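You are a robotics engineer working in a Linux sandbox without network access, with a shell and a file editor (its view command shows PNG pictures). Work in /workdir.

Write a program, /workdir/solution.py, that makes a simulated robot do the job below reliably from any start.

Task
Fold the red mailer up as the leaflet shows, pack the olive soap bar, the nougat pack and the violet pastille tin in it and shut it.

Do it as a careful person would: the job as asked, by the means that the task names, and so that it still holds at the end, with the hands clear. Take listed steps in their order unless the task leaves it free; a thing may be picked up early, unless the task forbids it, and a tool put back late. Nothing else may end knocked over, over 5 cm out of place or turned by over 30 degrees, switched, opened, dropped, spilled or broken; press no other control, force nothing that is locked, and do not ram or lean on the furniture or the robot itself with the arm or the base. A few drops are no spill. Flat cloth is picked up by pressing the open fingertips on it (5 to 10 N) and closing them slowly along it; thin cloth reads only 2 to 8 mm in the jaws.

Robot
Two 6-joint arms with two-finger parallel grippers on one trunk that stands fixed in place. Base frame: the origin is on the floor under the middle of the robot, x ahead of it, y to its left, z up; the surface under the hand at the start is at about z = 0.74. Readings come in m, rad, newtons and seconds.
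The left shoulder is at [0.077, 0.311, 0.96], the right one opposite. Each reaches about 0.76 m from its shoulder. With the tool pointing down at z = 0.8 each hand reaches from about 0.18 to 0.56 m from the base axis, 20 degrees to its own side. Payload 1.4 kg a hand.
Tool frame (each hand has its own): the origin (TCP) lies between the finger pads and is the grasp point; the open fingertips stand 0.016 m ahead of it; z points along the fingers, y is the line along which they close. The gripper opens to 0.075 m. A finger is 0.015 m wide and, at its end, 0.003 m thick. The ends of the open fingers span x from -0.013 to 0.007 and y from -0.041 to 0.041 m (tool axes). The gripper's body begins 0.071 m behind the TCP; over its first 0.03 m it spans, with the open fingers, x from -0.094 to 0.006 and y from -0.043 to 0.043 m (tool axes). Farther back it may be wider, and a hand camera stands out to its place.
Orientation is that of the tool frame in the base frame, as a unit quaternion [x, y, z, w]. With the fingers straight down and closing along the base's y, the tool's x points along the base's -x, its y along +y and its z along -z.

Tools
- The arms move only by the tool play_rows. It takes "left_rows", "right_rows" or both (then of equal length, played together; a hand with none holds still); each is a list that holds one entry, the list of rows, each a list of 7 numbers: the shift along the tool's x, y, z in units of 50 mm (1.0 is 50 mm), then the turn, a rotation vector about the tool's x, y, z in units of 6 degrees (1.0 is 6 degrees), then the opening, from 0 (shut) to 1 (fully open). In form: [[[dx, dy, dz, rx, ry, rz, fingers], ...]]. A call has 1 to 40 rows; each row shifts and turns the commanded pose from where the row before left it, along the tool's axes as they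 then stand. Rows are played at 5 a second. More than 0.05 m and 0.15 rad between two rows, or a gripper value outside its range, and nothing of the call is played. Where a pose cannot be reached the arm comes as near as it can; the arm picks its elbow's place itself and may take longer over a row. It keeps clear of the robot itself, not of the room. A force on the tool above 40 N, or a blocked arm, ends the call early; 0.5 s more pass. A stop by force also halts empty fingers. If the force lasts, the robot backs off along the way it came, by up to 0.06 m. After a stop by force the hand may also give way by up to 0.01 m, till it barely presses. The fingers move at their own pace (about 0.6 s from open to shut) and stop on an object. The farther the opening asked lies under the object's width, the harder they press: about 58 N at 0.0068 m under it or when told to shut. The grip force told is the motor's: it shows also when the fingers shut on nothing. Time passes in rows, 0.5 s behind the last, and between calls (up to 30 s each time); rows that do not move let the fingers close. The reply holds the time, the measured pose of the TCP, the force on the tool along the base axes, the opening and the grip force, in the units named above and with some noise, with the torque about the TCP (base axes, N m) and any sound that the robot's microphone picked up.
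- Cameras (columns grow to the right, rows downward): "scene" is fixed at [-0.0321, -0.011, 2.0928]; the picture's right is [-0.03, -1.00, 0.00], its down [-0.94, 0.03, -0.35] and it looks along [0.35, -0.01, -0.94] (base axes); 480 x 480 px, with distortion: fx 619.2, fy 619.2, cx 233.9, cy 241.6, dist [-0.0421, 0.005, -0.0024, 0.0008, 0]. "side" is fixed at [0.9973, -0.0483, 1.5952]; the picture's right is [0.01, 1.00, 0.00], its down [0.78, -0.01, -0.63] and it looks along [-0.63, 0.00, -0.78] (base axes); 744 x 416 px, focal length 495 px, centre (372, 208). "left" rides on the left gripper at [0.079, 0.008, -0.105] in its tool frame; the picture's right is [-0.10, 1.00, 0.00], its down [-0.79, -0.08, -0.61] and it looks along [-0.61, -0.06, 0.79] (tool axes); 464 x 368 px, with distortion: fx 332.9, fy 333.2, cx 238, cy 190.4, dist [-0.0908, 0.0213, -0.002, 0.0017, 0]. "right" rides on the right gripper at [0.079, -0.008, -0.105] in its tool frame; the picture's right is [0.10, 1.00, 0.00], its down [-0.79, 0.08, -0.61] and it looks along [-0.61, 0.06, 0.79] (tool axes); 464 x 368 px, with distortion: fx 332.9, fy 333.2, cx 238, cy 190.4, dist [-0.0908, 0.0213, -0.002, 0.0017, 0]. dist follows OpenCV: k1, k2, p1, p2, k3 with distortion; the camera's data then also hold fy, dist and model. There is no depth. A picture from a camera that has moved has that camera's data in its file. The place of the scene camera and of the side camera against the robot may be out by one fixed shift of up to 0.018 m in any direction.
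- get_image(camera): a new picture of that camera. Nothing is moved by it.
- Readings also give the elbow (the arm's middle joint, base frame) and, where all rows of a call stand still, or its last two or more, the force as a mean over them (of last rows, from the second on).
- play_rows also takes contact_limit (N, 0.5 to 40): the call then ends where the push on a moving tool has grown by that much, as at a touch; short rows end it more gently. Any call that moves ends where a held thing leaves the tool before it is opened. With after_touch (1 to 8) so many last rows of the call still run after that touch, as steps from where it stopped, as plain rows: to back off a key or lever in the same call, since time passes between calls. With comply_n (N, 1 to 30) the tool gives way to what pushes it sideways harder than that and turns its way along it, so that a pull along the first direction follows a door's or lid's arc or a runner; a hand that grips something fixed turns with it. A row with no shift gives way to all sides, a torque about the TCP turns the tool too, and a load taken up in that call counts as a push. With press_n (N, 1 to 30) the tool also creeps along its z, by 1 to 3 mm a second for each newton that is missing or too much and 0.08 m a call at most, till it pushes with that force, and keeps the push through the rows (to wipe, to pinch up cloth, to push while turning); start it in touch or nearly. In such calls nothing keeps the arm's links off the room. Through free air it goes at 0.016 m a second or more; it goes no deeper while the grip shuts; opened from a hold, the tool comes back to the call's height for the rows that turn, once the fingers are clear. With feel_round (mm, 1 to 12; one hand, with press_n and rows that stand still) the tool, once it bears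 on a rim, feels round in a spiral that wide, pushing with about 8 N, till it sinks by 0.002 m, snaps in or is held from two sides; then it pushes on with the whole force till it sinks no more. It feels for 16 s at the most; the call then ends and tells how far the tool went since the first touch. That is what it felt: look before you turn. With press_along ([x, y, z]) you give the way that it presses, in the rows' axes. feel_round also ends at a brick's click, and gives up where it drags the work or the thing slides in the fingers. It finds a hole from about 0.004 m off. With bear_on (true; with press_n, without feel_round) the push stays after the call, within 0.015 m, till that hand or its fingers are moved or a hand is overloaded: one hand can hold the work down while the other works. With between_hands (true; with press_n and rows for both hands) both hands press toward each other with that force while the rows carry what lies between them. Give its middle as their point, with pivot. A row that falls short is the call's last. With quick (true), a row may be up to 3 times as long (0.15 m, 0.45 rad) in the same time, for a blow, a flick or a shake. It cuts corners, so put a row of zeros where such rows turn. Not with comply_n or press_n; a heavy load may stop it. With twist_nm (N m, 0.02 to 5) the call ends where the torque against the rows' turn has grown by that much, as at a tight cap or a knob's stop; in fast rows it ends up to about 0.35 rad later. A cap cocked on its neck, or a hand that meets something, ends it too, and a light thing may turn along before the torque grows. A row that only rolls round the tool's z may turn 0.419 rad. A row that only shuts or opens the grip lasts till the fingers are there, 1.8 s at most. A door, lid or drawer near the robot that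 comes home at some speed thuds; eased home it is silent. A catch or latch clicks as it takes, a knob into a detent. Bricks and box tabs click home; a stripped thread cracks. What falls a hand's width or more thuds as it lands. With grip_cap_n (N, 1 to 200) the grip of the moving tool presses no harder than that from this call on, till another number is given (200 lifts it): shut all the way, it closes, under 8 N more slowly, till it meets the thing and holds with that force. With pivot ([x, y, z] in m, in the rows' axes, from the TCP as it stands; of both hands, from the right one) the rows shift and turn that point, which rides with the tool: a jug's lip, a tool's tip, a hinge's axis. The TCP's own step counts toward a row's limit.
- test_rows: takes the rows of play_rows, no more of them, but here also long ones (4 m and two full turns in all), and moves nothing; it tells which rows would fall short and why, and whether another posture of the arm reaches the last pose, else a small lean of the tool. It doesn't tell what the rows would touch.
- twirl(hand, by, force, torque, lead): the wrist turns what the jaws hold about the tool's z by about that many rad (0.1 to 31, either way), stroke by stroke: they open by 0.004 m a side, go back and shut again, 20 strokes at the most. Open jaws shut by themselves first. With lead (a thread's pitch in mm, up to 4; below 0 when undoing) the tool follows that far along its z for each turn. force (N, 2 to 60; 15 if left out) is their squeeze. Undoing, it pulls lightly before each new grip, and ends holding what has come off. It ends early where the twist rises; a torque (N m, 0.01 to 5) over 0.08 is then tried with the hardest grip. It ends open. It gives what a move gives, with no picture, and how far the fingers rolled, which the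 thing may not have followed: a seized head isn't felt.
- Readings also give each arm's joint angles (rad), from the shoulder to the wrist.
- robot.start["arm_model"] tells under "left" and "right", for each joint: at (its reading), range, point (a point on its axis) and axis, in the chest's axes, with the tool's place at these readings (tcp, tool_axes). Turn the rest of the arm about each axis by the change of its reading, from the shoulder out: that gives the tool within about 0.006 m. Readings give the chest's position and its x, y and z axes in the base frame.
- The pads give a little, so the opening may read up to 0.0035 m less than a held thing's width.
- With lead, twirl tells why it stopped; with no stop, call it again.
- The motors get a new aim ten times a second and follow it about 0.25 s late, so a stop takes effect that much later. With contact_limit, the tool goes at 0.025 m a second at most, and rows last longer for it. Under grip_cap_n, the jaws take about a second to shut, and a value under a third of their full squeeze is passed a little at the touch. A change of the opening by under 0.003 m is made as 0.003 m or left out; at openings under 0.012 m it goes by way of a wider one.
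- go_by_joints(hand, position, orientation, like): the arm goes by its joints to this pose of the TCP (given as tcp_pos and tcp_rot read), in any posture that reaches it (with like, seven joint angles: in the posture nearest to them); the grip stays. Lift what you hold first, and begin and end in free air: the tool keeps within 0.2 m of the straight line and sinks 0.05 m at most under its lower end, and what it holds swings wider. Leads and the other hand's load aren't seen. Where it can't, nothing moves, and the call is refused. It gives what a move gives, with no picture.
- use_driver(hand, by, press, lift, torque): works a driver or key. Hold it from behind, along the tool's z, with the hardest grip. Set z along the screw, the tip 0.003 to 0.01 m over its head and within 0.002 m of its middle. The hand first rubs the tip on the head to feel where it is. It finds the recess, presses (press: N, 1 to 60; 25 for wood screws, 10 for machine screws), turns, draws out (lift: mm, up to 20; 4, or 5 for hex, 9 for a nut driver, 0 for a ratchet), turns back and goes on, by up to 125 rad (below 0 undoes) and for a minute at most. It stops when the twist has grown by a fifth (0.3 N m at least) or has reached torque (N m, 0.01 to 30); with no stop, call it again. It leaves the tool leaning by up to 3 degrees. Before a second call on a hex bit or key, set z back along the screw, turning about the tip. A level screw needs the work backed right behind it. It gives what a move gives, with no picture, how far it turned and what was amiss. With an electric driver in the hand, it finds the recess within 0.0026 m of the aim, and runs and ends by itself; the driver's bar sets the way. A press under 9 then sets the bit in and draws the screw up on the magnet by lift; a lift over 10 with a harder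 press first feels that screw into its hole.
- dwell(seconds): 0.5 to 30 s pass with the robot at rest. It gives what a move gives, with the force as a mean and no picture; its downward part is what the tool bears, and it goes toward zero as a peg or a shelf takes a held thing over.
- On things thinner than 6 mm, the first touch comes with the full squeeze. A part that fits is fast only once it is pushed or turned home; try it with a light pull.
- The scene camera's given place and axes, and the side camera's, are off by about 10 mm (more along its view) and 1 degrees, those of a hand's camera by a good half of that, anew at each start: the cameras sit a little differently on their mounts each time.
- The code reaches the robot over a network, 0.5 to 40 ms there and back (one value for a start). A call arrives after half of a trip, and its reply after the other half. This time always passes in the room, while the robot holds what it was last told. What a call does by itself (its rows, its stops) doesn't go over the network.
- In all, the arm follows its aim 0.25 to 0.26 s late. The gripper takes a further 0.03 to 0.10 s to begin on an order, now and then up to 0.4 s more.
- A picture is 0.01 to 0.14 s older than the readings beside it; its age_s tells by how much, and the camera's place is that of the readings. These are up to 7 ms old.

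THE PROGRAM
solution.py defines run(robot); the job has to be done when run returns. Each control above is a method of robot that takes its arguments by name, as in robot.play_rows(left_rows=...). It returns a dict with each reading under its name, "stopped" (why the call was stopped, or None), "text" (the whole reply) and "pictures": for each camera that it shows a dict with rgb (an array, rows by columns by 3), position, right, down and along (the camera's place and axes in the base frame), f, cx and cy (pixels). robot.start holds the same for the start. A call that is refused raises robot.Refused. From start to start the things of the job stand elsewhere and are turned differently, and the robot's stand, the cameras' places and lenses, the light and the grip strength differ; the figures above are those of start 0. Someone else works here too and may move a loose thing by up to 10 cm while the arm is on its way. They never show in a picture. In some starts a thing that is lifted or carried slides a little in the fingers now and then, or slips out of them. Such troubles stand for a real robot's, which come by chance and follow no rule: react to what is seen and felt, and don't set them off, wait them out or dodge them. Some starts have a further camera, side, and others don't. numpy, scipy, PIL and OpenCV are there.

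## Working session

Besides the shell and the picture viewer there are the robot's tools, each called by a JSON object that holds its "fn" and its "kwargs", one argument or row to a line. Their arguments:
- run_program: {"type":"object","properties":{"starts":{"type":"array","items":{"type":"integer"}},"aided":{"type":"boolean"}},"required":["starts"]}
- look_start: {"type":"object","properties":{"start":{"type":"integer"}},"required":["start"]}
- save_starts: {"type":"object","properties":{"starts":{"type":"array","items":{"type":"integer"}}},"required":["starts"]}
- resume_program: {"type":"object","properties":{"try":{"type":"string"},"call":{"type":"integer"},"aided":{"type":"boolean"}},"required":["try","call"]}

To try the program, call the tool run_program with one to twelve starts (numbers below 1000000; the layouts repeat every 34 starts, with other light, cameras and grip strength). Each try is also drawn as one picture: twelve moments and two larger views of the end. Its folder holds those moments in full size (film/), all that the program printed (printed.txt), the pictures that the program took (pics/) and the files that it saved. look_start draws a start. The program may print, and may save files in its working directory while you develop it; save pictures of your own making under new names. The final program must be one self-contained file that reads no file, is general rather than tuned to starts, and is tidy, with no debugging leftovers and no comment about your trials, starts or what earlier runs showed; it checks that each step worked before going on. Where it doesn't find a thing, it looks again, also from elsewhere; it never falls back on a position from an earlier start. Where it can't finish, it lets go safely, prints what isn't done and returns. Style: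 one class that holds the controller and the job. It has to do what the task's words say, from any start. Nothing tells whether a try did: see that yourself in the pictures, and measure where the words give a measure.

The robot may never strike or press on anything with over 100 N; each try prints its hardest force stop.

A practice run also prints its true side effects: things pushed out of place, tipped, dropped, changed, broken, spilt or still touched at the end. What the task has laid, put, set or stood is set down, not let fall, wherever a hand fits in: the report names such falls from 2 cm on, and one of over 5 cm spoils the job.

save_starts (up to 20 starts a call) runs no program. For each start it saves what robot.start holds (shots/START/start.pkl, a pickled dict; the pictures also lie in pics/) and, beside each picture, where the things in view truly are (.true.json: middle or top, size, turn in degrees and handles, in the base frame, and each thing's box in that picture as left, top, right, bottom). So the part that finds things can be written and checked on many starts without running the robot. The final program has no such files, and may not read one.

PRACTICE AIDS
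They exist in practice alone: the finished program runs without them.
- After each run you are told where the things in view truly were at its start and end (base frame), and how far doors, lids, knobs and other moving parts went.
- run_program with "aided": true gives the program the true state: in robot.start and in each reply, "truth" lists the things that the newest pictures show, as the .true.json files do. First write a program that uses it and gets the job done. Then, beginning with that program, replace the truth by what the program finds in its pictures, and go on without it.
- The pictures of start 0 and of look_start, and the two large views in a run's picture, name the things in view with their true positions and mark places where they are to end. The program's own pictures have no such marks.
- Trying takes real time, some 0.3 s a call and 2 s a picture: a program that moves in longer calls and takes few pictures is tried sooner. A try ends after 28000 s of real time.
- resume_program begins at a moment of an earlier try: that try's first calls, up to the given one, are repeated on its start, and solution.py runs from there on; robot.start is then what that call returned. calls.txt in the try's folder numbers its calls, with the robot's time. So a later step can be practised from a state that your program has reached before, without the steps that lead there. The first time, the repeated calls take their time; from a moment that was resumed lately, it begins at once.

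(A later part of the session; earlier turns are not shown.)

```bash
cd /workdir; cat dev/ed.py; cat dev/harness.py; cat dev/mk.py
```

```text
import re,os
os.chdir('/workdir')
import glob
def sub(a,b,n=1):
    fs=[f for f in sorted(glob.glob('src/*.py')) if a in open(f).read()]; assert fs and (n==0 or sum(open(f).read().count(a) for f in fs)==1),('sub',len(fs),a)
    for f in fs: t=open(f).read(); open(f,'w').write(t.replace(a,b))
def fn(name,new):
    for f in sorted(glob.glob('src/*.py')):
        t=open(f).read(); m=re.search(r'^(    @staticmethod\n)?    def %s\(.*?(?=\n\n    (def |@static|# ---)|\n*\Z|\n\n\ndef run)'%name,t,re.S|re.M)
        if m: open(f,'w').write(t[:m.start()]+new.strip('\n')+t[m.end():] if new else t[:m.start()].rstrip('\n')+t[m.end():]); return
    assert 0,name


# ======================= dev harness =======================
import pickle, time, os, traceback, builtins
def f3(a): return '['+' '.join('%.4g'%(round(float(x),4)) for x in np.ravel(a))+']'
ABBR={'front wall':'front','back wall':'back','tuck flap':'flap','lid':'lid','olive soap bar':'soap bar','violet pastille tin':'pastille tin'}
for _s in SIDE:
    for _a,_b in (('front ear','front ear'),('back ear','back ear'),('outer wall','outer'),('wall top','top'),('inner wall','inner'),('lid wing','wing')): ABBR[_s+' '+_a]=_s+' '+_b
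SHORT={n:(''.join(w[0] for w in n.split()).upper() if ' ' in n else n) for n in PANELS}
class Abort(Exception): pass
class Counting:
    def __init__(s,robot,job,n0): s.r=robot; s.n=n0; s.start=robot.start; s.job=job
    def __getattr__(s,k):
        f=getattr(s.r,k)
        if k=='Refused': return f
        def g(**kw):
            s.n+=1; return f(**kw)
        return g
class Dev(MailerJob):
    until=None; max_mishaps=3; spy=()
    def __init__(self,robot,state=None):
        global print
        self.logf=open('log.txt','w'); self.T={}; self.age={}; self.states={}; self.views=[]; self.fits=[]; self.shown={}; self.nstep=0; self.mishaps=0
        super().__init__(Counting(robot,self,0))
        if state: self.__dict__.update(state['d']); self.robot.n=state['n']; self.mishaps=0; self.nstep-=1
        self.take(robot.start); print=lambda *a:(builtins.print(*a),self.log('!!',*[str(x)[:170] for x in a]))
    def log(self,*a):
        self.logf.write('#%d '%self.robot.n+' '.join(f3(x) if isinstance(x,(np.ndarray,list)) else '%.4g'%x if isinstance(x,float) else str(x) for x in a)+'\n'); self.logf.flush()
    def take(self,r):
        open('texts.txt','a').write('#%d %s\n%s\n'%(self.robot.n,[k for k in r if not k.startswith(('left','right'))],r.get('text','')[:1500]))
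        super().take(r)
        if r.get('pictures'):
            for t in r.get('truth') or []:
                n=t['name'].replace('red mailer ',''); n=ABBR.get(n,n); self.T[n]=t; self.age[n]=self.robot.n
        if r.get('heard'): self.log('~ SOUND',r['heard'])
        if r.get('stopped') or 'out of reach' in r.get('text',''): self.log('~ STOP',(r.get('stopped') or '')[:110],re.findall(r'(\w+) hand out of reach.*?\((row.*?)\)',r['text']).__str__())
        if 'left_tcp_pos' in r and hasattr(self,'goal'):
            for h in SIDE:
                open('trace.txt','a').write('#%d %s at %s err %s F %s cmdF %s w %.1f\n'%(self.robot.n,h[0],f3(np.round(self.local(self.pose(h)[0])*1000)),f3(np.round(turn('z',-self.box[2])@(self.pose(h)[0]-self._goal(h)[0])*1000)),f3(np.round(turn('z',-self.box[2])@self.force(h))),f3(np.round(turn('z',-self.box[2])@self._goal(h)[3])),self.width(h)*1000)) if self.pose(h)[0][2]<.96 or abs(self.pose(h)[0][1])<.4 else 0
        return r
    def _goal(self,h): return getattr(self,'_ends',{}).get(h,self.goal[h])
    def play(self,paths,*a,**k):
        self._ends={h:(*p[-1],FREE)[:4] for h,p in paths.items()}
        try: super().play(paths,*a,**k)
        finally: self._ends={}
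    def command(self,hand,tip,axes,force):
        j,m=self.motor_joints(hand,tip,axes)
        if m<0 and self.robot.n!=getattr(self,'_un',0): self._un=self.robot.n; self.log('~ UNREACH',hand,tip,m,j)
        return super().command(hand,tip,axes,force)
    def look(self,name):
        v=super().look(name); v['n']=self.robot.n
        self.views.append(dict(n=self.robot.n,name=name,pic={k:v[k] for k in v if k not in('light','glaring','red_green','red','ground','colour','hidden')},T=dict(self.T),age=dict(self.age))); return v
    def true_box(self):
        m=self.T['red mailer']; return np.array([*m['centre'][:2],wrap(m['yaw']+90)])
    def fit_mailer(self,views,doubtful,*a,**k):
        before=(self.box.copy(),dict(self.fold)); r=super().fit_mailer(views,doubtful,*a,**k); n0=min(v['n'] for v in views)
        self.fits.append(dict(views=[v['n'] for v in views],doubtful=doubtful,before=before,after=(self.box.copy(),dict(self.fold)),T=dict(self.T),age=dict(self.age)))
        out=[]
        if 'red mailer' in self.T:
            e=self.box-self.true_box(); d=self.box-before[0]; m=self.T['red mailer']
            out.append('e(%.0f %.0f %.0f)'%(e[0]*1e3,e[1]*1e3,wrap(e[2]))*int(max(abs(e[0]+.002),abs(e[1]))>.0025 or abs(wrap(e[2]))>1.5)+' tilt%g'%m['tilt']*int(m['tilt']>1))
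            for k in PANELS:
                t=self.T.get(k,{}).get('now'); fresh=self.age.get(k,0)>=n0
                if t is None or k=='floor': continue
                if fresh and (abs(t-self.shown.get(k,0))>3.5 or abs(t-self.fold[k])>9): out.append('%s=%.0f'%(SHORT[k],t)+('/%.0f'%self.fold[k])*int(abs(t-self.fold[k])>3.5)); self.shown[k]=t
                elif not fresh and k in doubtful and len(doubtful)<6: out.append('%s=?/%.0f'%(SHORT[k],self.fold[k]))
        else: d=self.box-before[0]; out+=['%s/%.0f'%(SHORT[k],self.fold[k]) for k in doubtful if abs(self.fold[k])>5]
        self.log('= B(%.0f %.0f %.0f)'%(self.box[0]*1e3,self.box[1]*1e3,wrap(self.box[2])),'d(%.0f %.0f %.0f)'%(d[0]*1e3,d[1]*1e3,wrap(d[2]))*int(max(abs(d[:2]))>.005 or abs(wrap(d[2]))>3),*filter(None,out)); return r
    def spot(self,name,views,*a,**k):
        p=super().spot(name,views,*a,**k); t=self.T.get(name)
        if p is None: self.log('o',name[:4],'unseen',''.join(v['name'][0] for v in views))
        elif t:
            e=(p[:2]-t['centre'][:2])*1e3; ey=wrap(p[2]-t['yaw']-90,180)*('tin' not in name); inbox=np.abs(self.local(np.array(t['centre']))[:2]).max()<.09
            if max(abs(e))>(9 if len(views)>1 else 4) or abs(ey)>8 or inbox: self.log('o',name[:4],''.join(v['name'][0] for v in views),'e(%.0f %.0f %.0f)'%(*e,ey),*(['in',np.round(self.local(np.array(t['centre']))*1e3),'%.0f'%wrap(t['yaw']+90-self.box[2],180),'t%g'%t['tilt']]*int(inbox)))
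        return p
    def mark(self,tag):
        self.states[tag]=pickle.loads(pickle.dumps(dict(n=self.robot.n,d={k:v for k,v in self.__dict__.items() if k not in('robot','logf','states','views','fits','reading','rim','until','max_mishaps','spy')})))
        pickle.dump(self.states,open('states.pkl','wb'))
    def next_step(self):
        s=super().next_step(); self.nstep+=1; self.mark(str(self.nstep)); self.save()
        what=s and (s[1] and (self.make_room(s[1]) or s) or s)[0]; self.log('>',self.nstep,(what or 'END').replace('the ',''))
        if self.until and what and re.search(self.until,what): raise Abort('until')
        return s
    def recover(self):
        self.mishaps+=1
        for c in self.fixed: self.look(c)
        if self.mishaps>self.max_mishaps: raise Abort('mishaps')
        super().recover()
    def save(self): pickle.dump(self.views,open('views.pkl','wb')); pickle.dump(self.fits,open('fits.pkl','wb'))
    def local(self,p): return turn('z',-self.box[2])@(p-self.at(0,0,0))
    def st(self,tag,h):
        p,R=self.pose(h); self.log(tag,h[0],'at',np.round(self.local(p)*1000,1),'err',np.round(turn('z',-self.box[2])@(p-self.goal[h][0])*1000,1),'F',np.round(turn('z',-self.box[2])@self.force(h),0),'w',self.width(h)*1000)
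    def see(self,tag='',*cams):
        n=self.robot.n
        for c in cams or ('side',): self.look(c)
        m=self.T.get('red mailer')
        if m: self.log('  see',tag,'M',np.round(self.local(np.array(m['centre']))*1e3),'%.0f'%wrap(m['yaw']+90-self.box[2]),'t%g'%m['tilt'],*['%s=%.0f'%(SHORT[k],t['now']) for k,t in self.T.items() if k in SHORT and self.age[k]>n and abs(t['now']-self.shown.get(k,0))>2 and self.shown.update({k:t['now']}) is None])
def run(robot):
    J=Dev(robot,STATE and min(STATE,key=lambda s:abs(s['clock']-robot.start.get('clock',s['clock'])))); t0=time.time()
    try: experiment(J)
    except Abort as e: J.log('ABORT',e)
    except Exception: J.log(traceback.format_exc()[-700:])
    J.log('clock',J.reading.get('clock'),'real %.0f cpu %.0f'%(time.time()-t0,time.process_time())); J.save()
#!/usr/bin/env python3
# mk.py EXP[:UNTIL] [RUN TAG]  -> solution.py = src + harness + dev/EXP.py, with the state marked TAG in RUN embedded
import sys,glob,pickle,base64,os
os.chdir('/workdir')
src=''.join(open(f).read() for f in sorted(glob.glob('src/*.py')))
if sys.argv[1]!='final':
    st='None'; exp,_,until=sys.argv[1].partition(':')
    S=[]
    for r,tag in zip(sys.argv[2::2],sys.argv[3::2]):
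        run=sorted(glob.glob('runs/*'+r))[-1]; s=pickle.load(open(run+'/states.pkl','rb'))[tag]
        s['clock']=[float(l.split()[1]) for l in open(run+'/calls.txt') if l.split()[0]==str(s['n'])][0]; S.append(s); print('resume',os.path.basename(run),'call',s['n'],s['clock'])
    if S: st='pickle.loads(__import__("base64").b64decode(%r))'%base64.b64encode(pickle.dumps(S))
    src=src[:src.index('def run(robot)')]+open('dev/harness.py').read()+'STATE='+st+'\nUNTIL=%r\n'%(until or None)+open('dev/'+exp+'.py').read()
open('solution.py','w').write(src); compile(src,'solution.py','exec')
```

```bash
cd /workdir; cat src/20_see.py src/25_table.py
```

```text
    # ------------------------------------------------------------------ the mailer's model

    @staticmethod
    def rim_points():
        """For each panel, points along its outline with the way out of the panel at each."""
        rim = {}
        for name, (_, _, _, outline) in PANELS.items():
            sense = np.sign(cv2.contourArea(outline[:, :2].astype('f'), oriented=True))
            points, ways = [], []
            for a, b in zip(outline, np.roll(outline, -1, axis=0)):
                length = np.linalg.norm(b - a)
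                count = max(1, int(length / 0.004) - 1)
                points += [a + (b - a) * (i + 1) / (count + 1) for i in range(count)]
                ways += [sense * np.cross(b - a, [0, 0, 1]) / length] * count
            rim[name] = (np.array(points), np.array(ways))
        return rim

    def frames(self, box=None, fold=None):
        """For each panel, the rotation and shift that take points of the flat pattern to where they are.

        The floor's own angle is its tilt about the back crease."""
        box = self.box if box is None else box
        fold = fold or self.fold
        frames = {}
        for name, (parent, way, crease, _) in PANELS.items():
            if parent is None:
                axes, origin = turn('z', box[2]), np.array([box[0], box[1], TABLE + CARD / 2])
            else:
                axes, origin = frames[parent]
            bend = turn([way[1], -way[0], 0], fold[name])
            frames[name] = (axes @ bend, origin + axes @ (crease * (way - bend @ way)))
        return frames

    def at(self, a, b, z):
        """A place of the mailer's frame in the base frame."""
        return np.array([self.box[0], self.box[1], TABLE]) + turn('z', self.box[2]) @ [a, b, z]

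    # ------------------------------------------------------------------ pictures

    @staticmethod
    def stated_pose(picture):
        u, _, v = np.linalg.svd(np.array([picture['right'], picture['down'], picture['along']]).T)
        return np.array(picture['position']), u @ v

    def view(self, name, picture):
        """A picture with its camera's true pose and its colours as log ratios, which shade hardly changes."""
        light = cv2.GaussianBlur(picture['rgb'].astype('f'), (0, 0), 0.6) + 4
        red_green, green_blue = np.log(light[..., 0] / light[..., 1]), np.log(light[..., 1] / light[..., 2])
        wood = (red_green > 0.08) & (red_green < 0.5) & (green_blue > np.maximum(0.24, red_green - 0.03))
        colour, glaring = np.dstack([red_green, green_blue, np.log(light[..., 1])]), light[..., :2] > 250
        view = dict(picture, name=name, light=light, glaring=glaring, red_green=red_green, ground=wood,
                    red=(red_green > 0.56) & (red_green - green_blue > 0.3) & (green_blue > -0.2),
                    joints={hand: self.read_joints(hand) for hand in SIDE}, width={hand: self.width(hand) for hand in SIDE})
        self.place_camera(view)
        view['hidden'] = self.robot_mask(view)
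        xs, ys = np.arange(0.25, 0.6, 0.005), np.arange(-0.3, 0.3, 0.005)
        table = np.stack([self.from_above(view, image, xs, ys) for image in
                          (*np.moveaxis(colour, -1, 0), wood & ~view['hidden'], ~glaring[..., 0])], axis=-1)
        table = table[table[..., 3] > 0.99]
        if len(table) > 300:
            unspoilt = table[table[:, 4] > 0.99] if table[:, 4].sum() > 50 else table
            self.wood[name] = np.r_[np.median(unspoilt[:, 0]), np.median(table[:, 1:3], axis=0)]
        view['colour'] = colour - self.wood[name]
        return view

    def robot_mask(self, view):
        """Where in a view the robot may be in the way."""
        mask = np.zeros(view['red'].shape, 'u1')
        cube = np.array(list(itertools.product((-1, 1), repeat=3)))
        parts = [cube * [0.17, 0.44, 0.03] + [0, 0, 0.845]]
        for hand, joints in view['joints'].items():
            tip, axes = self.true_pose(hand, joints)
            fingers = self.finger_points(view['width'][hand] / JAW)
            pieces = [fingers[fingers[:, 1] * side > 0] for side in (-1, 1)]
            if hand != view['name']:
                pieces += np.split(self.body_points(), [126, 158])
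                chain = self.forward(hand, joints + self.offset[hand])[2]
                parts += [np.vstack([a + size * cube, b + size * cube])
                          for a, b, size in zip(chain, chain[1:], (0.045, 0.036, 0.048, 0.038))]
            margin = 0.002 if hand == view['name'] else 0.007
            parts += [(tip + piece @ axes.T + margin * cube[:, None]).reshape(-1, 3) for piece in pieces]
        for points in parts:
            points = points[(points - view['place']) @ view['axes'][:, 2] > 0.03]
            if len(points) > 2:
                cv2.fillConvexPoly(mask, cv2.convexHull(np.round(self.project(view, points)).astype('i')), 1)
        return mask > 0

    def place_camera(self, view):
        name = view['name']
        tip, tool = self.true_pose(name, view['joints'][name]) if name in SIDE else (np.zeros(3), np.eye(3))
        view['place'], view['axes'] = tip + tool @ self.mount[name][0], tool @ self.mount[name][1]

    def look(self, name):
        return self.view(name, self.take(self.robot.get_image(camera=name))['pictures'][name])

    @staticmethod
    def project(view, points, pose=None):
        """Pixels of points; those behind the camera or far to its side come out well off the picture."""
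        place, axes = pose or (view['place'], view['axes'])
        seen = (points - place) @ axes
        depth = np.maximum(seen[..., 2], 0.005)
        x, y = np.clip(seen[..., 0] / depth, -5, 5), np.clip(seen[..., 1] / depth, -5, 5)
        k1, k2, p1, p2, k3 = view.get('dist', np.zeros(5))
        r2 = np.minimum(x * x + y * y, 1.5)
        radial = 1 + r2 * (k1 + r2 * (k2 + r2 * k3))
        x, y = x * radial + 2 * p1 * x * y + p2 * (r2 + 2 * x * x), y * radial + p1 * (r2 + 2 * y * y) + 2 * p2 * x * y
        return np.stack([view['f'] * x + view['cx'], view.get('fy', view['f']) * y + view['cy']], axis=-1)

    @staticmethod
    def sample(image, pixels):
        return map_coordinates(image.astype('f', copy=False), [pixels[..., 1], pixels[..., 0]], order=1)

    def from_above(self, view, image, xs, ys, height=0.0):
        """An image of the view laid out on a level plane, rows along x and columns along y."""
        x, y = np.meshgrid(xs, ys, indexing='ij')
        return self.sample(image, self.project(view, np.stack([x, y, np.full_like(x, TABLE + height)], axis=-1)))

    def silhouette(self, view, frames):
        """Where the mailer shows in a view, with its panels placed as in frames."""
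        outlines = [PANELS[name][3] @ axes.T + origin for name, (axes, origin) in frames.items()]
        mask = np.zeros(view['red'].shape, 'u1')
        if not outlines:
            return mask
        pixels = np.round(self.project(view, np.vstack(outlines)) * 8).astype('i')
        for polygon in np.split(pixels, np.cumsum([len(outline) for outline in outlines])[:-1]):
            cv2.fillPoly(mask, [polygon], 1, shift=3)
        return mask

    def edges(self, view, frames, reach):
        """Matches the model's outline with the nearest places, within reach pixels, where red gives way to table.

        Gives each match's panel, its point in the flat pattern, the pixel found and the edge's normal there."""
        names, flat, points, out = [], [], [], []
        for index, (name, (axes, origin)) in enumerate(frames.items()):
            rim, ways = self.rim[name]
            face = rim + [0, 0, np.sign((view['place'] - origin) @ axes[:, 2]) * CARD / 2]
            names.append(np.full(len(rim), index))
            flat.append(face)
            points.append(face @ axes.T + origin)
            out.append(np.stack([ways @ axes.T, np.cross(ways, [0, 0, 1]) @ axes.T], axis=1))
        names, flat, points, out = map(np.concatenate, (names, flat, points, out))
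        pixels = self.project(view, points)
        across, along = (self.project(view, points + 0.001 * out[:, i]) - pixels for i in (0, 1))
        normal = along[:, ::-1] * [1, -1] / (np.linalg.norm(along, axis=1)[:, None] + 1e-9)
        normal *= np.sign((normal * across).sum(axis=1))[:, None]
        mask = self.silhouette(view, frames)
        keep = ((pixels > 3) & (pixels < np.array(mask.shape[::-1]) - 4)).all(axis=1)
        keep &= (self.sample(mask, pixels + 3 * normal) < 0.3) & (self.sample(mask, pixels - 3 * normal) > 0.7)
        names, flat, pixels, normal = names[keep], flat[keep], pixels[keep], normal[keep]
        steps = np.arange(-reach - 4, reach + 4.1, 0.5)
        ray = pixels[:, None] + steps[None, :, None] * normal[:, None]
        shade, red, ground = (self.sample(view[key], ray) for key in ('red_green', 'red', 'ground'))
        drop = shade[:, 6:-10] - shade[:, 10:-6]
        score = drop * (red[:, 3:-13] > 0.5) * (np.maximum(ground[:, 12:-4], ground[:, 16:]) > 0.5)
        steps = steps[8:-8]
        best = np.clip((score * (1 - 0.3 * np.abs(steps) / reach)).argmax(axis=1), 1, len(steps) - 2)
        each = np.arange(len(best))
        low, peak, high = (drop[each, best + i] for i in (-1, 0, 1))
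        distance = steps[best] + 0.5 * np.clip((low - high) / np.minimum(2 * (low - 2 * peak + high), -1e-6), -1, 1)
        good = score[each, best] > 0.15
        return names[good], flat[good], (pixels + distance[:, None] * normal)[good], normal[good]

    def misfit(self, view, frames, matches, pose=None):
        """How many pixels each matched point of the model lies from its edge."""
        names, flat, pixels, normal = matches
        axes, origin = (np.array(part)[names] for part in zip(*frames.values()))
        points = np.einsum('nij,nj->ni', axes, flat) + origin
        return ((self.project(view, points, pose) - pixels) * normal).sum(axis=1)

    def find_blank(self, views):
        """Place and heading of the flat blank from scratch, and the share of it that shows red there."""
        cell, half = 0.004, 70
        xs, ys = np.arange(-0.1, 1.1, cell), np.arange(-0.8, 0.8, cell)
        evidence = np.mean([self.from_above(view, view['red'].astype('f') - view['ground'], xs, ys, CARD)
                            for view in views], axis=0).astype('f')
        best = (-np.inf, None)
        for heading in range(-180, 180, 4):
            shape = np.zeros((2 * half + 1,) * 2, 'u1')
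            for _, _, _, outline in PANELS.values():
                corners = (outline @ turn('z', heading).T)[:, 1::-1] / cell + half
                cv2.fillPoly(shape, [np.round(corners).astype('i')], 1)
            pattern = 2 * shape.astype('f') - cv2.dilate(shape, np.ones((13, 13), 'u1'))
            _, score, _, (j, i) = cv2.minMaxLoc(cv2.matchTemplate(evidence, pattern, cv2.TM_CCORR))
            if score > best[0]:
                best = (score, np.array([xs[i + half], ys[j + half], heading]),
                        evidence[i:i + 2 * half + 1, j:j + 2 * half + 1][shape > 0].mean())
        return best[1:]

    def fit_camera(self, view, reaches, slack):
        """Moves a view's camera, by about slack (m, rad), till the model fits; gives the fit's information matrix."""
        frames = self.frames()
        start = (view['place'], view['axes'])
        slack = np.repeat(slack, 3)
        change = np.zeros(6)

        def moved(change):
            return start[0] + change[:3], spin(change[3:]) @ start[1]

        for reach in reaches:
            matches = self.edges(view, frames, reach)
            noise = reach / 5
            change = least_squares(
                lambda x: np.r_[self.robust(self.misfit(view, frames, matches, moved(x)) / noise), x / slack],
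                change, x_scale=slack).x
            view['place'], view['axes'] = moved(change)
        error = self.misfit(view, frames, matches)
        slope = np.array([self.misfit(view, frames, matches, moved(change + 1e-6 * unit)) - error
                          for unit in np.eye(6)]) / 1e-6
        close = np.abs(error) < 1
        view['matched'], view['missed'] = close.sum(), (~close).sum()
        return slope[:, close] @ slope[:, close].T / 0.7 ** 2

    @staticmethod
    def robust(error):
        """Residuals whose squares grow only slowly for outliers."""
        return np.sign(error) * np.sqrt(np.log1p(error ** 2))


    # ------------------------------------------------------------------ the table and the goods

    def survey(self, views):
        """Finds the bare strip of table round the blank: its near, left and right ends and the leaflet's foot."""
        cell = 0.004
        xs, ys = np.arange(0.08, 1.0, cell), np.arange(-0.7, 0.7, cell)
        bare = np.zeros((len(xs), len(ys)))
        for view in views:
            red_green, green_blue, green = np.moveaxis(view['colour'], -1, 0)
            off = np.maximum(np.abs(red_green) / 0.08, np.abs(green_blue) / 0.12)
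            votes = 0.9 * ((off < 1) & (np.abs(green) < 0.45)) - 1.1 * ((off > 1.7) | (green < -1.1))
            bare += self.from_above(view, votes * ~(view['red'] | view['hidden']), xs, ys)

        def end(votes, start, way):
            """The index up to which the votes, counted from a start, are most for bare table."""
            return start + way * int(np.cumsum(votes[start::way]).argmax())

        i, j = np.searchsorted(xs, self.at(0.04, 0, 0)[0]), np.searchsorted(ys, self.at(0.04, 0, 0)[1])
        rows = slice(i - 15, i + 35)
        for _ in range(2):
            right, left = (end(bare[rows].sum(axis=0), j, way) for way in (-1, 1))
            near = end(bare[:, right:left].sum(axis=1), i, -1)
            rows = slice(near, i + 35)
        self.near, self.left, self.right = xs[near], ys[left], ys[right]
        beyond = cv2.blur(bare, (5, 1))
        foot = np.array([xs[end(beyond[:, k] + 0.05, i, 1)] for k in range(right, left + 1)])
        self.far = np.stack([ys[right:left + 1], minimum_filter(median_filter(foot, 41), 5)], axis=1)

    def room_on_table(self, points):
        """How far points keep from the table's near and left edges, from the mat and from the leaflet."""
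        x, y = points[..., 0], points[..., 1]
        return np.array([x - self.near, self.left - y, y - self.right, np.interp(y, *self.far.T) - x])

    def clutter(self, without=None):
        """Points on what stands about: the parts on the mat, the leaflets that lean back behind, and the goods."""
        x, y = np.meshgrid(np.arange(self.near, 0.9, 0.008), np.arange(-0.72, 0.5, 0.008))
        foot = np.where(y < self.right, self.near + 0.4, np.interp(y, *self.far.T))
        mat = y < self.right
        for pose in self.goods.values():
            mat &= np.hypot(x - pose[0], y - pose[1]) > 0.07
        height = np.maximum(0.068 * mat, np.minimum(2 * (x - foot), 0.27) * (y < self.left))
        points = [np.stack([x, y, TABLE + height * part], axis=-1)[height > 0] for part in (0.3, 0.65, 1)]
        for name, pose in self.goods.items():
            outline = self.outline(name, pose)
            points += [np.linspace(outline, outline.mean(axis=0), 4).reshape(-1, 3)] * (name != without)
        return np.vstack(points)

    @staticmethod
    def outline(name, pose, top=THICK):
        """Points round the top face of one of the goods at a pose (x, y, heading of its length)."""
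        width, length, _ = GOODS[name]
        around = np.arange(24) * np.pi / 12
        ring = np.stack([np.cos(around), np.sin(around)], axis=1)
        if width != length:
            ring /= np.abs(ring).max(axis=1)[:, None]
        return np.c_[ring * [length / 2, width / 2], np.zeros(24)] @ turn('z', pose[2]).T + [*pose[:2], TABLE + top]

    @staticmethod
    def likeness(name, view, inside):
        """For each pixel, from -1 to 1, how much it looks like one of the goods; 0 where the robot is in the way.

        Inside the box no table shows, and the red card tints the goods. An overexposed channel only gives a bound."""
        def distance(colours):
            errors = (view['colour'] - np.array(colours)[:, None, None]).astype('f')
            errors[..., :2] *= ~view['glaring'] | (errors[..., :2] > 0)
            errors[..., 2] *= np.where(errors[..., 2] > 0, 0.3, 0.15)
            return np.linalg.norm(errors * [1, 0.8, 1], axis=-1).min(axis=0)

        tints = np.outer(range(1 + 2 * inside), [0.1, -0.02, -0.3])
        others = [(0.61, -0.26, -0.5), (0.9, -0.15, -1.3)] if inside else [
            (0, 0, 0), (0, 0, -0.6), (0.3, -0.13, -0.3), (0.61, -0.26, -0.5), (-0.24, -0.38, -0.8), (-0.26, -0.42, 0.55),
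            (-0.55, -0.9, -0.7)]
        mine = distance([colour + tint for colour in GOODS[name][2] for tint in tints])
        rest = distance(others + [GOODS[other][2][0] + tint for other in GOODS if other != name for tint in tints])
        return np.clip(2 * (rest - mine) / (rest + mine), -1, 1) * ~view['hidden']

    def screened(self, view, point):
        """Where in a view the panels are that stand between the camera and a point."""
        return self.silhouette(view, {name: (axes, origin) for name, (axes, origin) in self.frames().items()
                                      if (view['place'] - origin) @ axes[:, 2] * ((point - origin) @ axes[:, 2]) < 0}) > 0

    def mouth(self, view):
        """Where in a view the open top of the box is."""
        corners = np.array([self.at(a * 0.051, b * 0.084, 0.064) for a, b in ((1, 1), (1, -1), (-1, -1), (-1, 1))])
        return cv2.fillConvexPoly(np.zeros(view['red'].shape, 'u1'), np.round(self.project(view, corners)).astype('i'), 1) > 0

    def spot(self, name, views, around=None, inside=False):
        """The pose of one of the goods: on the strip, within 0.13 m of a place, or in the box; None if it doesn't show."""
        cell, half, top = 0.003, 22, THICK + CARD * inside
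        low, high = ([self.near, self.right], [self.near + 0.5, self.left]) if around is None else (
            around[:2] - 0.13, around[:2] + 0.13)
        xs, ys = (np.arange(a - half * cell, b + half * cell, cell) for a, b in zip(low, high))
        images = [self.likeness(name, view, inside) * (self.mouth(view) if inside else 1) for view in views]
        if around is not None:
            images = [image * ~self.screened(view, np.r_[around[:2], TABLE + top]) for view, image in zip(views, images)]
        evidence = np.sum([self.from_above(view, image, xs, ys, top) for view, image in zip(views, images)], axis=0)
        room = self.room_on_table(np.stack(np.meshgrid(xs, ys, indexing='ij'), axis=-1))
        on_table = (np.moveaxis(room, 0, -1) > [-0.012, -0.012, -0.025, 0.01]).all(axis=-1)
        evidence = np.where(on_table, evidence, np.minimum(evidence, 0)).astype('f')
        orange = np.sum([self.from_above(view, np.clip(10 * view['colour'][..., 1] - 0.35, -0.35, 1) * ~view['hidden'], xs, ys, top)
                         for view in views], axis=0).astype('f')
        best = (0.15 * GOODS[name][0] * GOODS[name][1] / cell ** 2, None)
        for heading in range(0, 180, 10):
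            shape, middle = np.zeros((2, 2 * half + 1, 2 * half + 1), 'f')
            for image, share in ((shape, 1), (middle, 0.76)):
                corners = self.outline(name, (0, 0, 0)) * [share, 1, 1] @ turn('z', heading).T
                cv2.fillPoly(image, [np.round(corners[:, 1::-1] / cell + half).astype('i')], 1)
            rim = cv2.dilate(shape, np.ones((7, 7), 'u1')) - shape
            scores = (cv2.matchTemplate(evidence, shape, cv2.TM_CCORR)
                      - cv2.matchTemplate(np.maximum(evidence, 0), rim, cv2.TM_CCORR))
            if name == 'nougat pack' and around is None:
                scores *= cv2.matchTemplate(orange, shape - middle, cv2.TM_CCORR) > 5
            for x, y, _ in self.decoys[name] * (around is None):
                scores *= np.hypot(xs[half:-half, None] - x, ys[half:-half] - y) > 0.03
            _, score, _, (j, i) = cv2.minMaxLoc(scores)
            if score > best[0]:
                best = (score, np.array([xs[i + half], ys[j + half], heading]))
        if best[1] is None:
            return None
        xs, ys = (np.arange(-0.075, 0.075, 0.0015) + centre for centre in best[1][:2])
        grid = np.stack([*np.meshgrid(xs, ys, indexing='ij'), np.ones((len(xs), len(ys)))], axis=-1).astype('f')
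        images = [self.from_above(view, image, xs, ys, top) for view, image in zip(views, images)]

        def shapes(pose):
            upper, lower = self.outline(name, pose, top), self.outline(name, pose, top - THICK)
            for view in views:
                cast = lower + (view['place'] - lower) * THICK / (view['place'][2] - lower[0, 2])
                faces = ConvexHull(np.vstack([upper, cast])[:, :2]).equations.astype('f')
                yield np.clip(0.5 - (grid @ faces.T).max(axis=-1) / 0.003, 0, 1)

        pose = minimize(lambda pose: -sum((shape * image).sum() for shape, image in zip(shapes(pose), images)), best[1],
                        method='Nelder-Mead', options=dict(
                            initial_simplex=best[1] + np.vstack([np.zeros(3), np.diag([0.004, 0.004, 7])]), maxfev=70)).x
        shown = max((shape * np.sign(image)).sum() / shape.sum() for shape, image in zip(shapes(pose), images))
        return pose if shown > 0.35 else None
```

```bash
cd /workdir; for s in 3 9 20 4; do echo == $s; dev/lg 076 $s 'shutting' | cut -c1-300 | head -8; done; ls runs | tail -15
```

```text
== 3
== 076_start3
#605 31 shutting lid | = B(407 -100 7) e(-2 -2 2) flap=77 | = B(408 -97 6) lid=89/95 flap=90/95 RW=91/115
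#625 32 END
#625 !! The mailer is folded, packed and shut. | clock 1305 real 1978 cpu 102
== 9
== 076_start9
#597 28 shutting lid | = B(446 29 5) flap=74 | = B(450 30 6) lid=92 flap=88/82 LW=89/100
#617 29 END
#617 !! The mailer is folded, packed and shut. | clock 1311 real 2095 cpu 129
== 20
== 076_start20
#513 22 shutting lid | = B(417 -0 5) flap=82 | ~ STOP stopped in row 1 (left hand): the held thing left the tool; the commanded pose is now the measured one [] | = B(384 -1 6) d(-33 -0 2) lid=79 flap=99/115 LW=89/103 RW=89/108
#534 23 shutting lid | = B(384 2 6) lid=83 flap=96/115 LW=89/103 RW=89/108 | = B(401 13 7) d(-19 13 3) e(-2 -3 0) | = B(402 13 7) e(-1 -3 -0) lid=91/80 flap=89/115 LW=89/103 RW=89/108 | = B(400 17 8) LW=89/100 RW=89/100
#563 24 END
#563 !! The mailer is folded, packed and shut. | clock 1201 real 1867 cpu 87
== 4
== 076_start4
#541 23 shutting lid | = B(435 43 7) e(2 1 3) flap=80 | ~ STOP stopped in row 1 (left hand): the arm was blocked (hand on something outside); the commanded pose is now the m []
#546 !! While shutting the lid: stopped in row 1 (left hand): the arm was blocked (hand on something outside); the commanded pose is now the measured one | ^^^^^^^^^^^^^^^^^^^^^^^^^^^^^^^^^^^^^^^^^^^^^^^
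 File "solution.py", line 841, in track
 self.fit_mailer([self.look(name) for name in self.fixed + [hand] * bool(hand)], doubtful)
 ~~~~~~~~~~~~~~~^^^^^^^^^^^^^^^^^^^^^^^^^^^^^^^^^^^^^^^^^^^^^^^^^^^^^^^^^^^^^^^^^^^^^^^^^^
 File "solution.py", line 2175, in fit_mailer
 before=(self.box.copy(),dict(self.fold)); r=super().fit_mailer(views,doubtful,*a,**k); n0=min(v['n'] for v in views)
075_start3
075_start33
075_start4
075_start9
076_start13
076_start14
076_start15
076_start20
076_start3
076_start33
076_start4
076_start9
077_start4
078_start4
079_start4
```

```bash
cd /workdir; dev/tr 076_start3 605 616 l; echo; dev/tr 076_start9 597 608 l; echo; dev/tr 076_start20 513 556 l; echo; dev/tr 076_start4 541 547 l; dev/tx 076_start20 518 523 | cut -c1-300 | grep -v '^right\|joint\|elbow\|chest' | head -60
```

```text
#606 l at [25 20 191] err [0 1 6] F [2 -3 2] cmdF [0 0 0] w 56.1
#607 l at [25 18 185] err [-0 -1 -0] F [1 -1 1] cmdF [0 0 0] w 56.1
#610 l at [-29 17 73] err [-4 5 -6] F [1 -3 3] cmdF [0 0 -4] w 36.1
#611 l at [-28 17 74] err [-3 5 -5] F [-2 0 2] cmdF [1 0 -3] w 36.1
#612 l at [-27 16 75] err [-2 4 -4] F [-2 2 1] cmdF [1 0 -2] w 35.9
#613 l at [-24 16 78] err [1 4 -2] F [-2 2 -0] cmdF [1 0 -1] w 35.7
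#614 l at [-49 16 67] err [5 4 1] F [-3 2 14] cmdF [-0 -0 -9] w 68.9
#615 l at [-49 16 65] err [4 4 -1] F [-1 1 11] cmdF [-0 -0 -9] w 69.1
#616 l at [-53 14 119] err [0 2 -7] F [-2 2 -2] cmdF [0 0 0] w 69.1

#598 l at [38 19 196] err [1 -0 3] F [0 1 0] cmdF [0 0 0] w 56.2
#599 l at [35 18 192] err [-2 -1 -1] F [3 -1 1] cmdF [0 0 0] w 56.2
#600 l at [38 19 192] err [1 0 -0] F [-5 2 -2] cmdF [0 0 0] w 56.2
#603 l at [-28 16 71] err [-3 4 -8] F [-0 -0 5] cmdF [0 -0 -4] w 36.0
#604 l at [-26 16 72] err [-1 4 -7] F [-4 2 4] cmdF [1 -0 -2] w 35.8
#605 l at [-20 14 77] err [5 2 -2] F [-3 2 2] cmdF [1 -0 -1] w 35.7
#606 l at [-54 16 63] err [-0 4 -3] F [-2 3 13] cmdF [-0 0 -9] w 71.0
#607 l at [-54 16 63] err [0 4 -3] F [-3 1 12] cmdF [-0 0 -9] w 71.0
#608 l at [-52 15 124] err [1 3 -2] F [4 -3 0] cmdF [0 0 0] w 71.2

#514 l at [24 20 187] err [1 1 3] F [-0 -0 1] cmdF [0 0 0] w 56.2
#515 l at [23 19 182] err [0 0 -1] F [1 0 1] cmdF [0 0 0] w 56.2
#518 l at [4 7 109] err [29 -5 29] F [2 2 9] cmdF [0 -0 -4] w 37.4
#519 l at [1 7 106] err [27 -5 26] F [3 3 12] cmdF [-1 -0 -7] w 37.4
#520 l at [-31 15 63] err [-6 3 -16] F [3 -2 7] cmdF [-2 -0 -9] w 38.2
#521 l at [-21 10 76] err [4 -2 -3] F [0 2 1] cmdF [-1 -0 -7] w 37.4
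#522 l at [-37 17 65] err [-12 5 -14] F [3 -2 4] cmdF [-1 -0 -7] w 38.2
#523 l at [-50 17 64] err [3 5 -2] F [-4 4 16] cmdF [-0 -0 -9] w 69.3
#524 l at [-50 17 64] err [3 5 -2] F [-4 3 14] cmdF [-0 -0 -9] w 69.4
#525 l at [-63 15 112] err [-10 3 -14] F [-2 2 -3] cmdF [0 0 0] w 70.7
#526 l at [-63 15 112] err [-10 3 -14] F [-0 0 -2] cmdF [0 0 0] w 70.7
#527 l at [-60 143 124] err [-7 -1 -6] F [2 -2 0] cmdF [0 0 0] w 74.7
#547 l at [-59 15 86] err [-11 3 -7] F [1 -1 1] cmdF [0 0 0] w 69.8
#548 l at [-50 12 88] err [-3 0 -5] F [1 -0 -2] cmdF [0 0 0] w 69.8
#549 l at [-48 13 93] err [0 1 -0] F [1 -0 0] cmdF [0 0 0] w 69.8
#552 l at [-59 22 63] err [-5 10 -2] F [-2 2 20] cmdF [0 -0 -13] w 69.4
#553 l at [-59 22 63] err [-5 10 -2] F [-3 4 19] cmdF [0 -0 -13] w 69.4
#554 l at [-50 13 124] err [4 1 -1] F [-1 0 -2] cmdF [0 0 0] w 69.8
#555 l at [-50 14 124] err [4 2 -1] F [-1 -0 -1] cmdF [0 0 0] w 69.8
#556 l at [-48 146 136] err [6 2 6] F [1 -1 0] cmdF [0 0 0] w 74.7

#542 l at [34 19 188] err [1 0 0] F [-0 0 2] cmdF [0 0 0] w 56.0
#545 l at [8 7 118] err [34 -5 39] F [1 4 10] cmdF [0 0 -4] w 37.1
#546 l at [4 6 113] err [30 -6 34] F [-1 1 -1] cmdF [-1 0 -7] w 36.2
#518
clock: 1106.4
left_tcp_pos: [0.4094, 0.0102, 0.8641]
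left_tcp_rot: [0.656, 0.583, 0.037, 0.478]
left_ft_force: [1.4, 1.8, 9.0]
left_torque: [0.22, 0.24, -0.22]
left_grip_width: 0.0374
left_grip_force: 6.1
#519
clock: 1107.2
left_tcp_pos: [0.4071, 0.0105, 0.8611]
left_tcp_rot: [0.658, 0.585, 0.036, 0.473]
left_ft_force: [3.0, 2.9, 12.2]
left_torque: [0.21, 0.33, -0.23]
left_grip_width: 0.0374
left_grip_force: 7.4
#520
clock: 1107.9
left_tcp_pos: [0.3747, 0.0135, 0.8197]
left_tcp_rot: [0.687, 0.594, 0.006, 0.419]
left_ft_force: [3.1, -1.8, 7.0]
left_torque: [0.16, -0.39, -0.04]
left_grip_width: 0.0382
left_grip_force: 11.3
#521
clock: 1109.0
left_tcp_pos: [0.3844, 0.0097, 0.8328]
left_tcp_rot: [0.68, 0.584, 0.016, 0.443]
left_ft_force: [0.1, 1.6, 0.8]
left_torque: [0.02, -0.13, 0.03]
left_grip_width: 0.0374
left_grip_force: 1.2
stopped in row 1 (left hand): the held thing left the tool; the commanded pose is now the measured one
#522
clock: 1110.0
left_tcp_pos: [0.3689, 0.0155, 0.8212]
left_tcp_rot: [0.688, 0.601, -0.011, 0.408]
left_ft_force: [2.7, -2.0, 3.5]
left_torque: [0.05, -0.31, 0.02]
left_grip_width: 0.0382
left_grip_force: 6.4
#523
clock: 1113.2
left_tcp_pos: [0.365, 0.015, 0.8215]
left_tcp_rot: [0.648, 0.693, -0.205, 0.24]
left_ft_force: [-4.1, 3.4, 15.5]
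left_torque: [0.14, -0.84, 0.14]
left_grip_width: 0.0693
left_grip_force: 0.1
```

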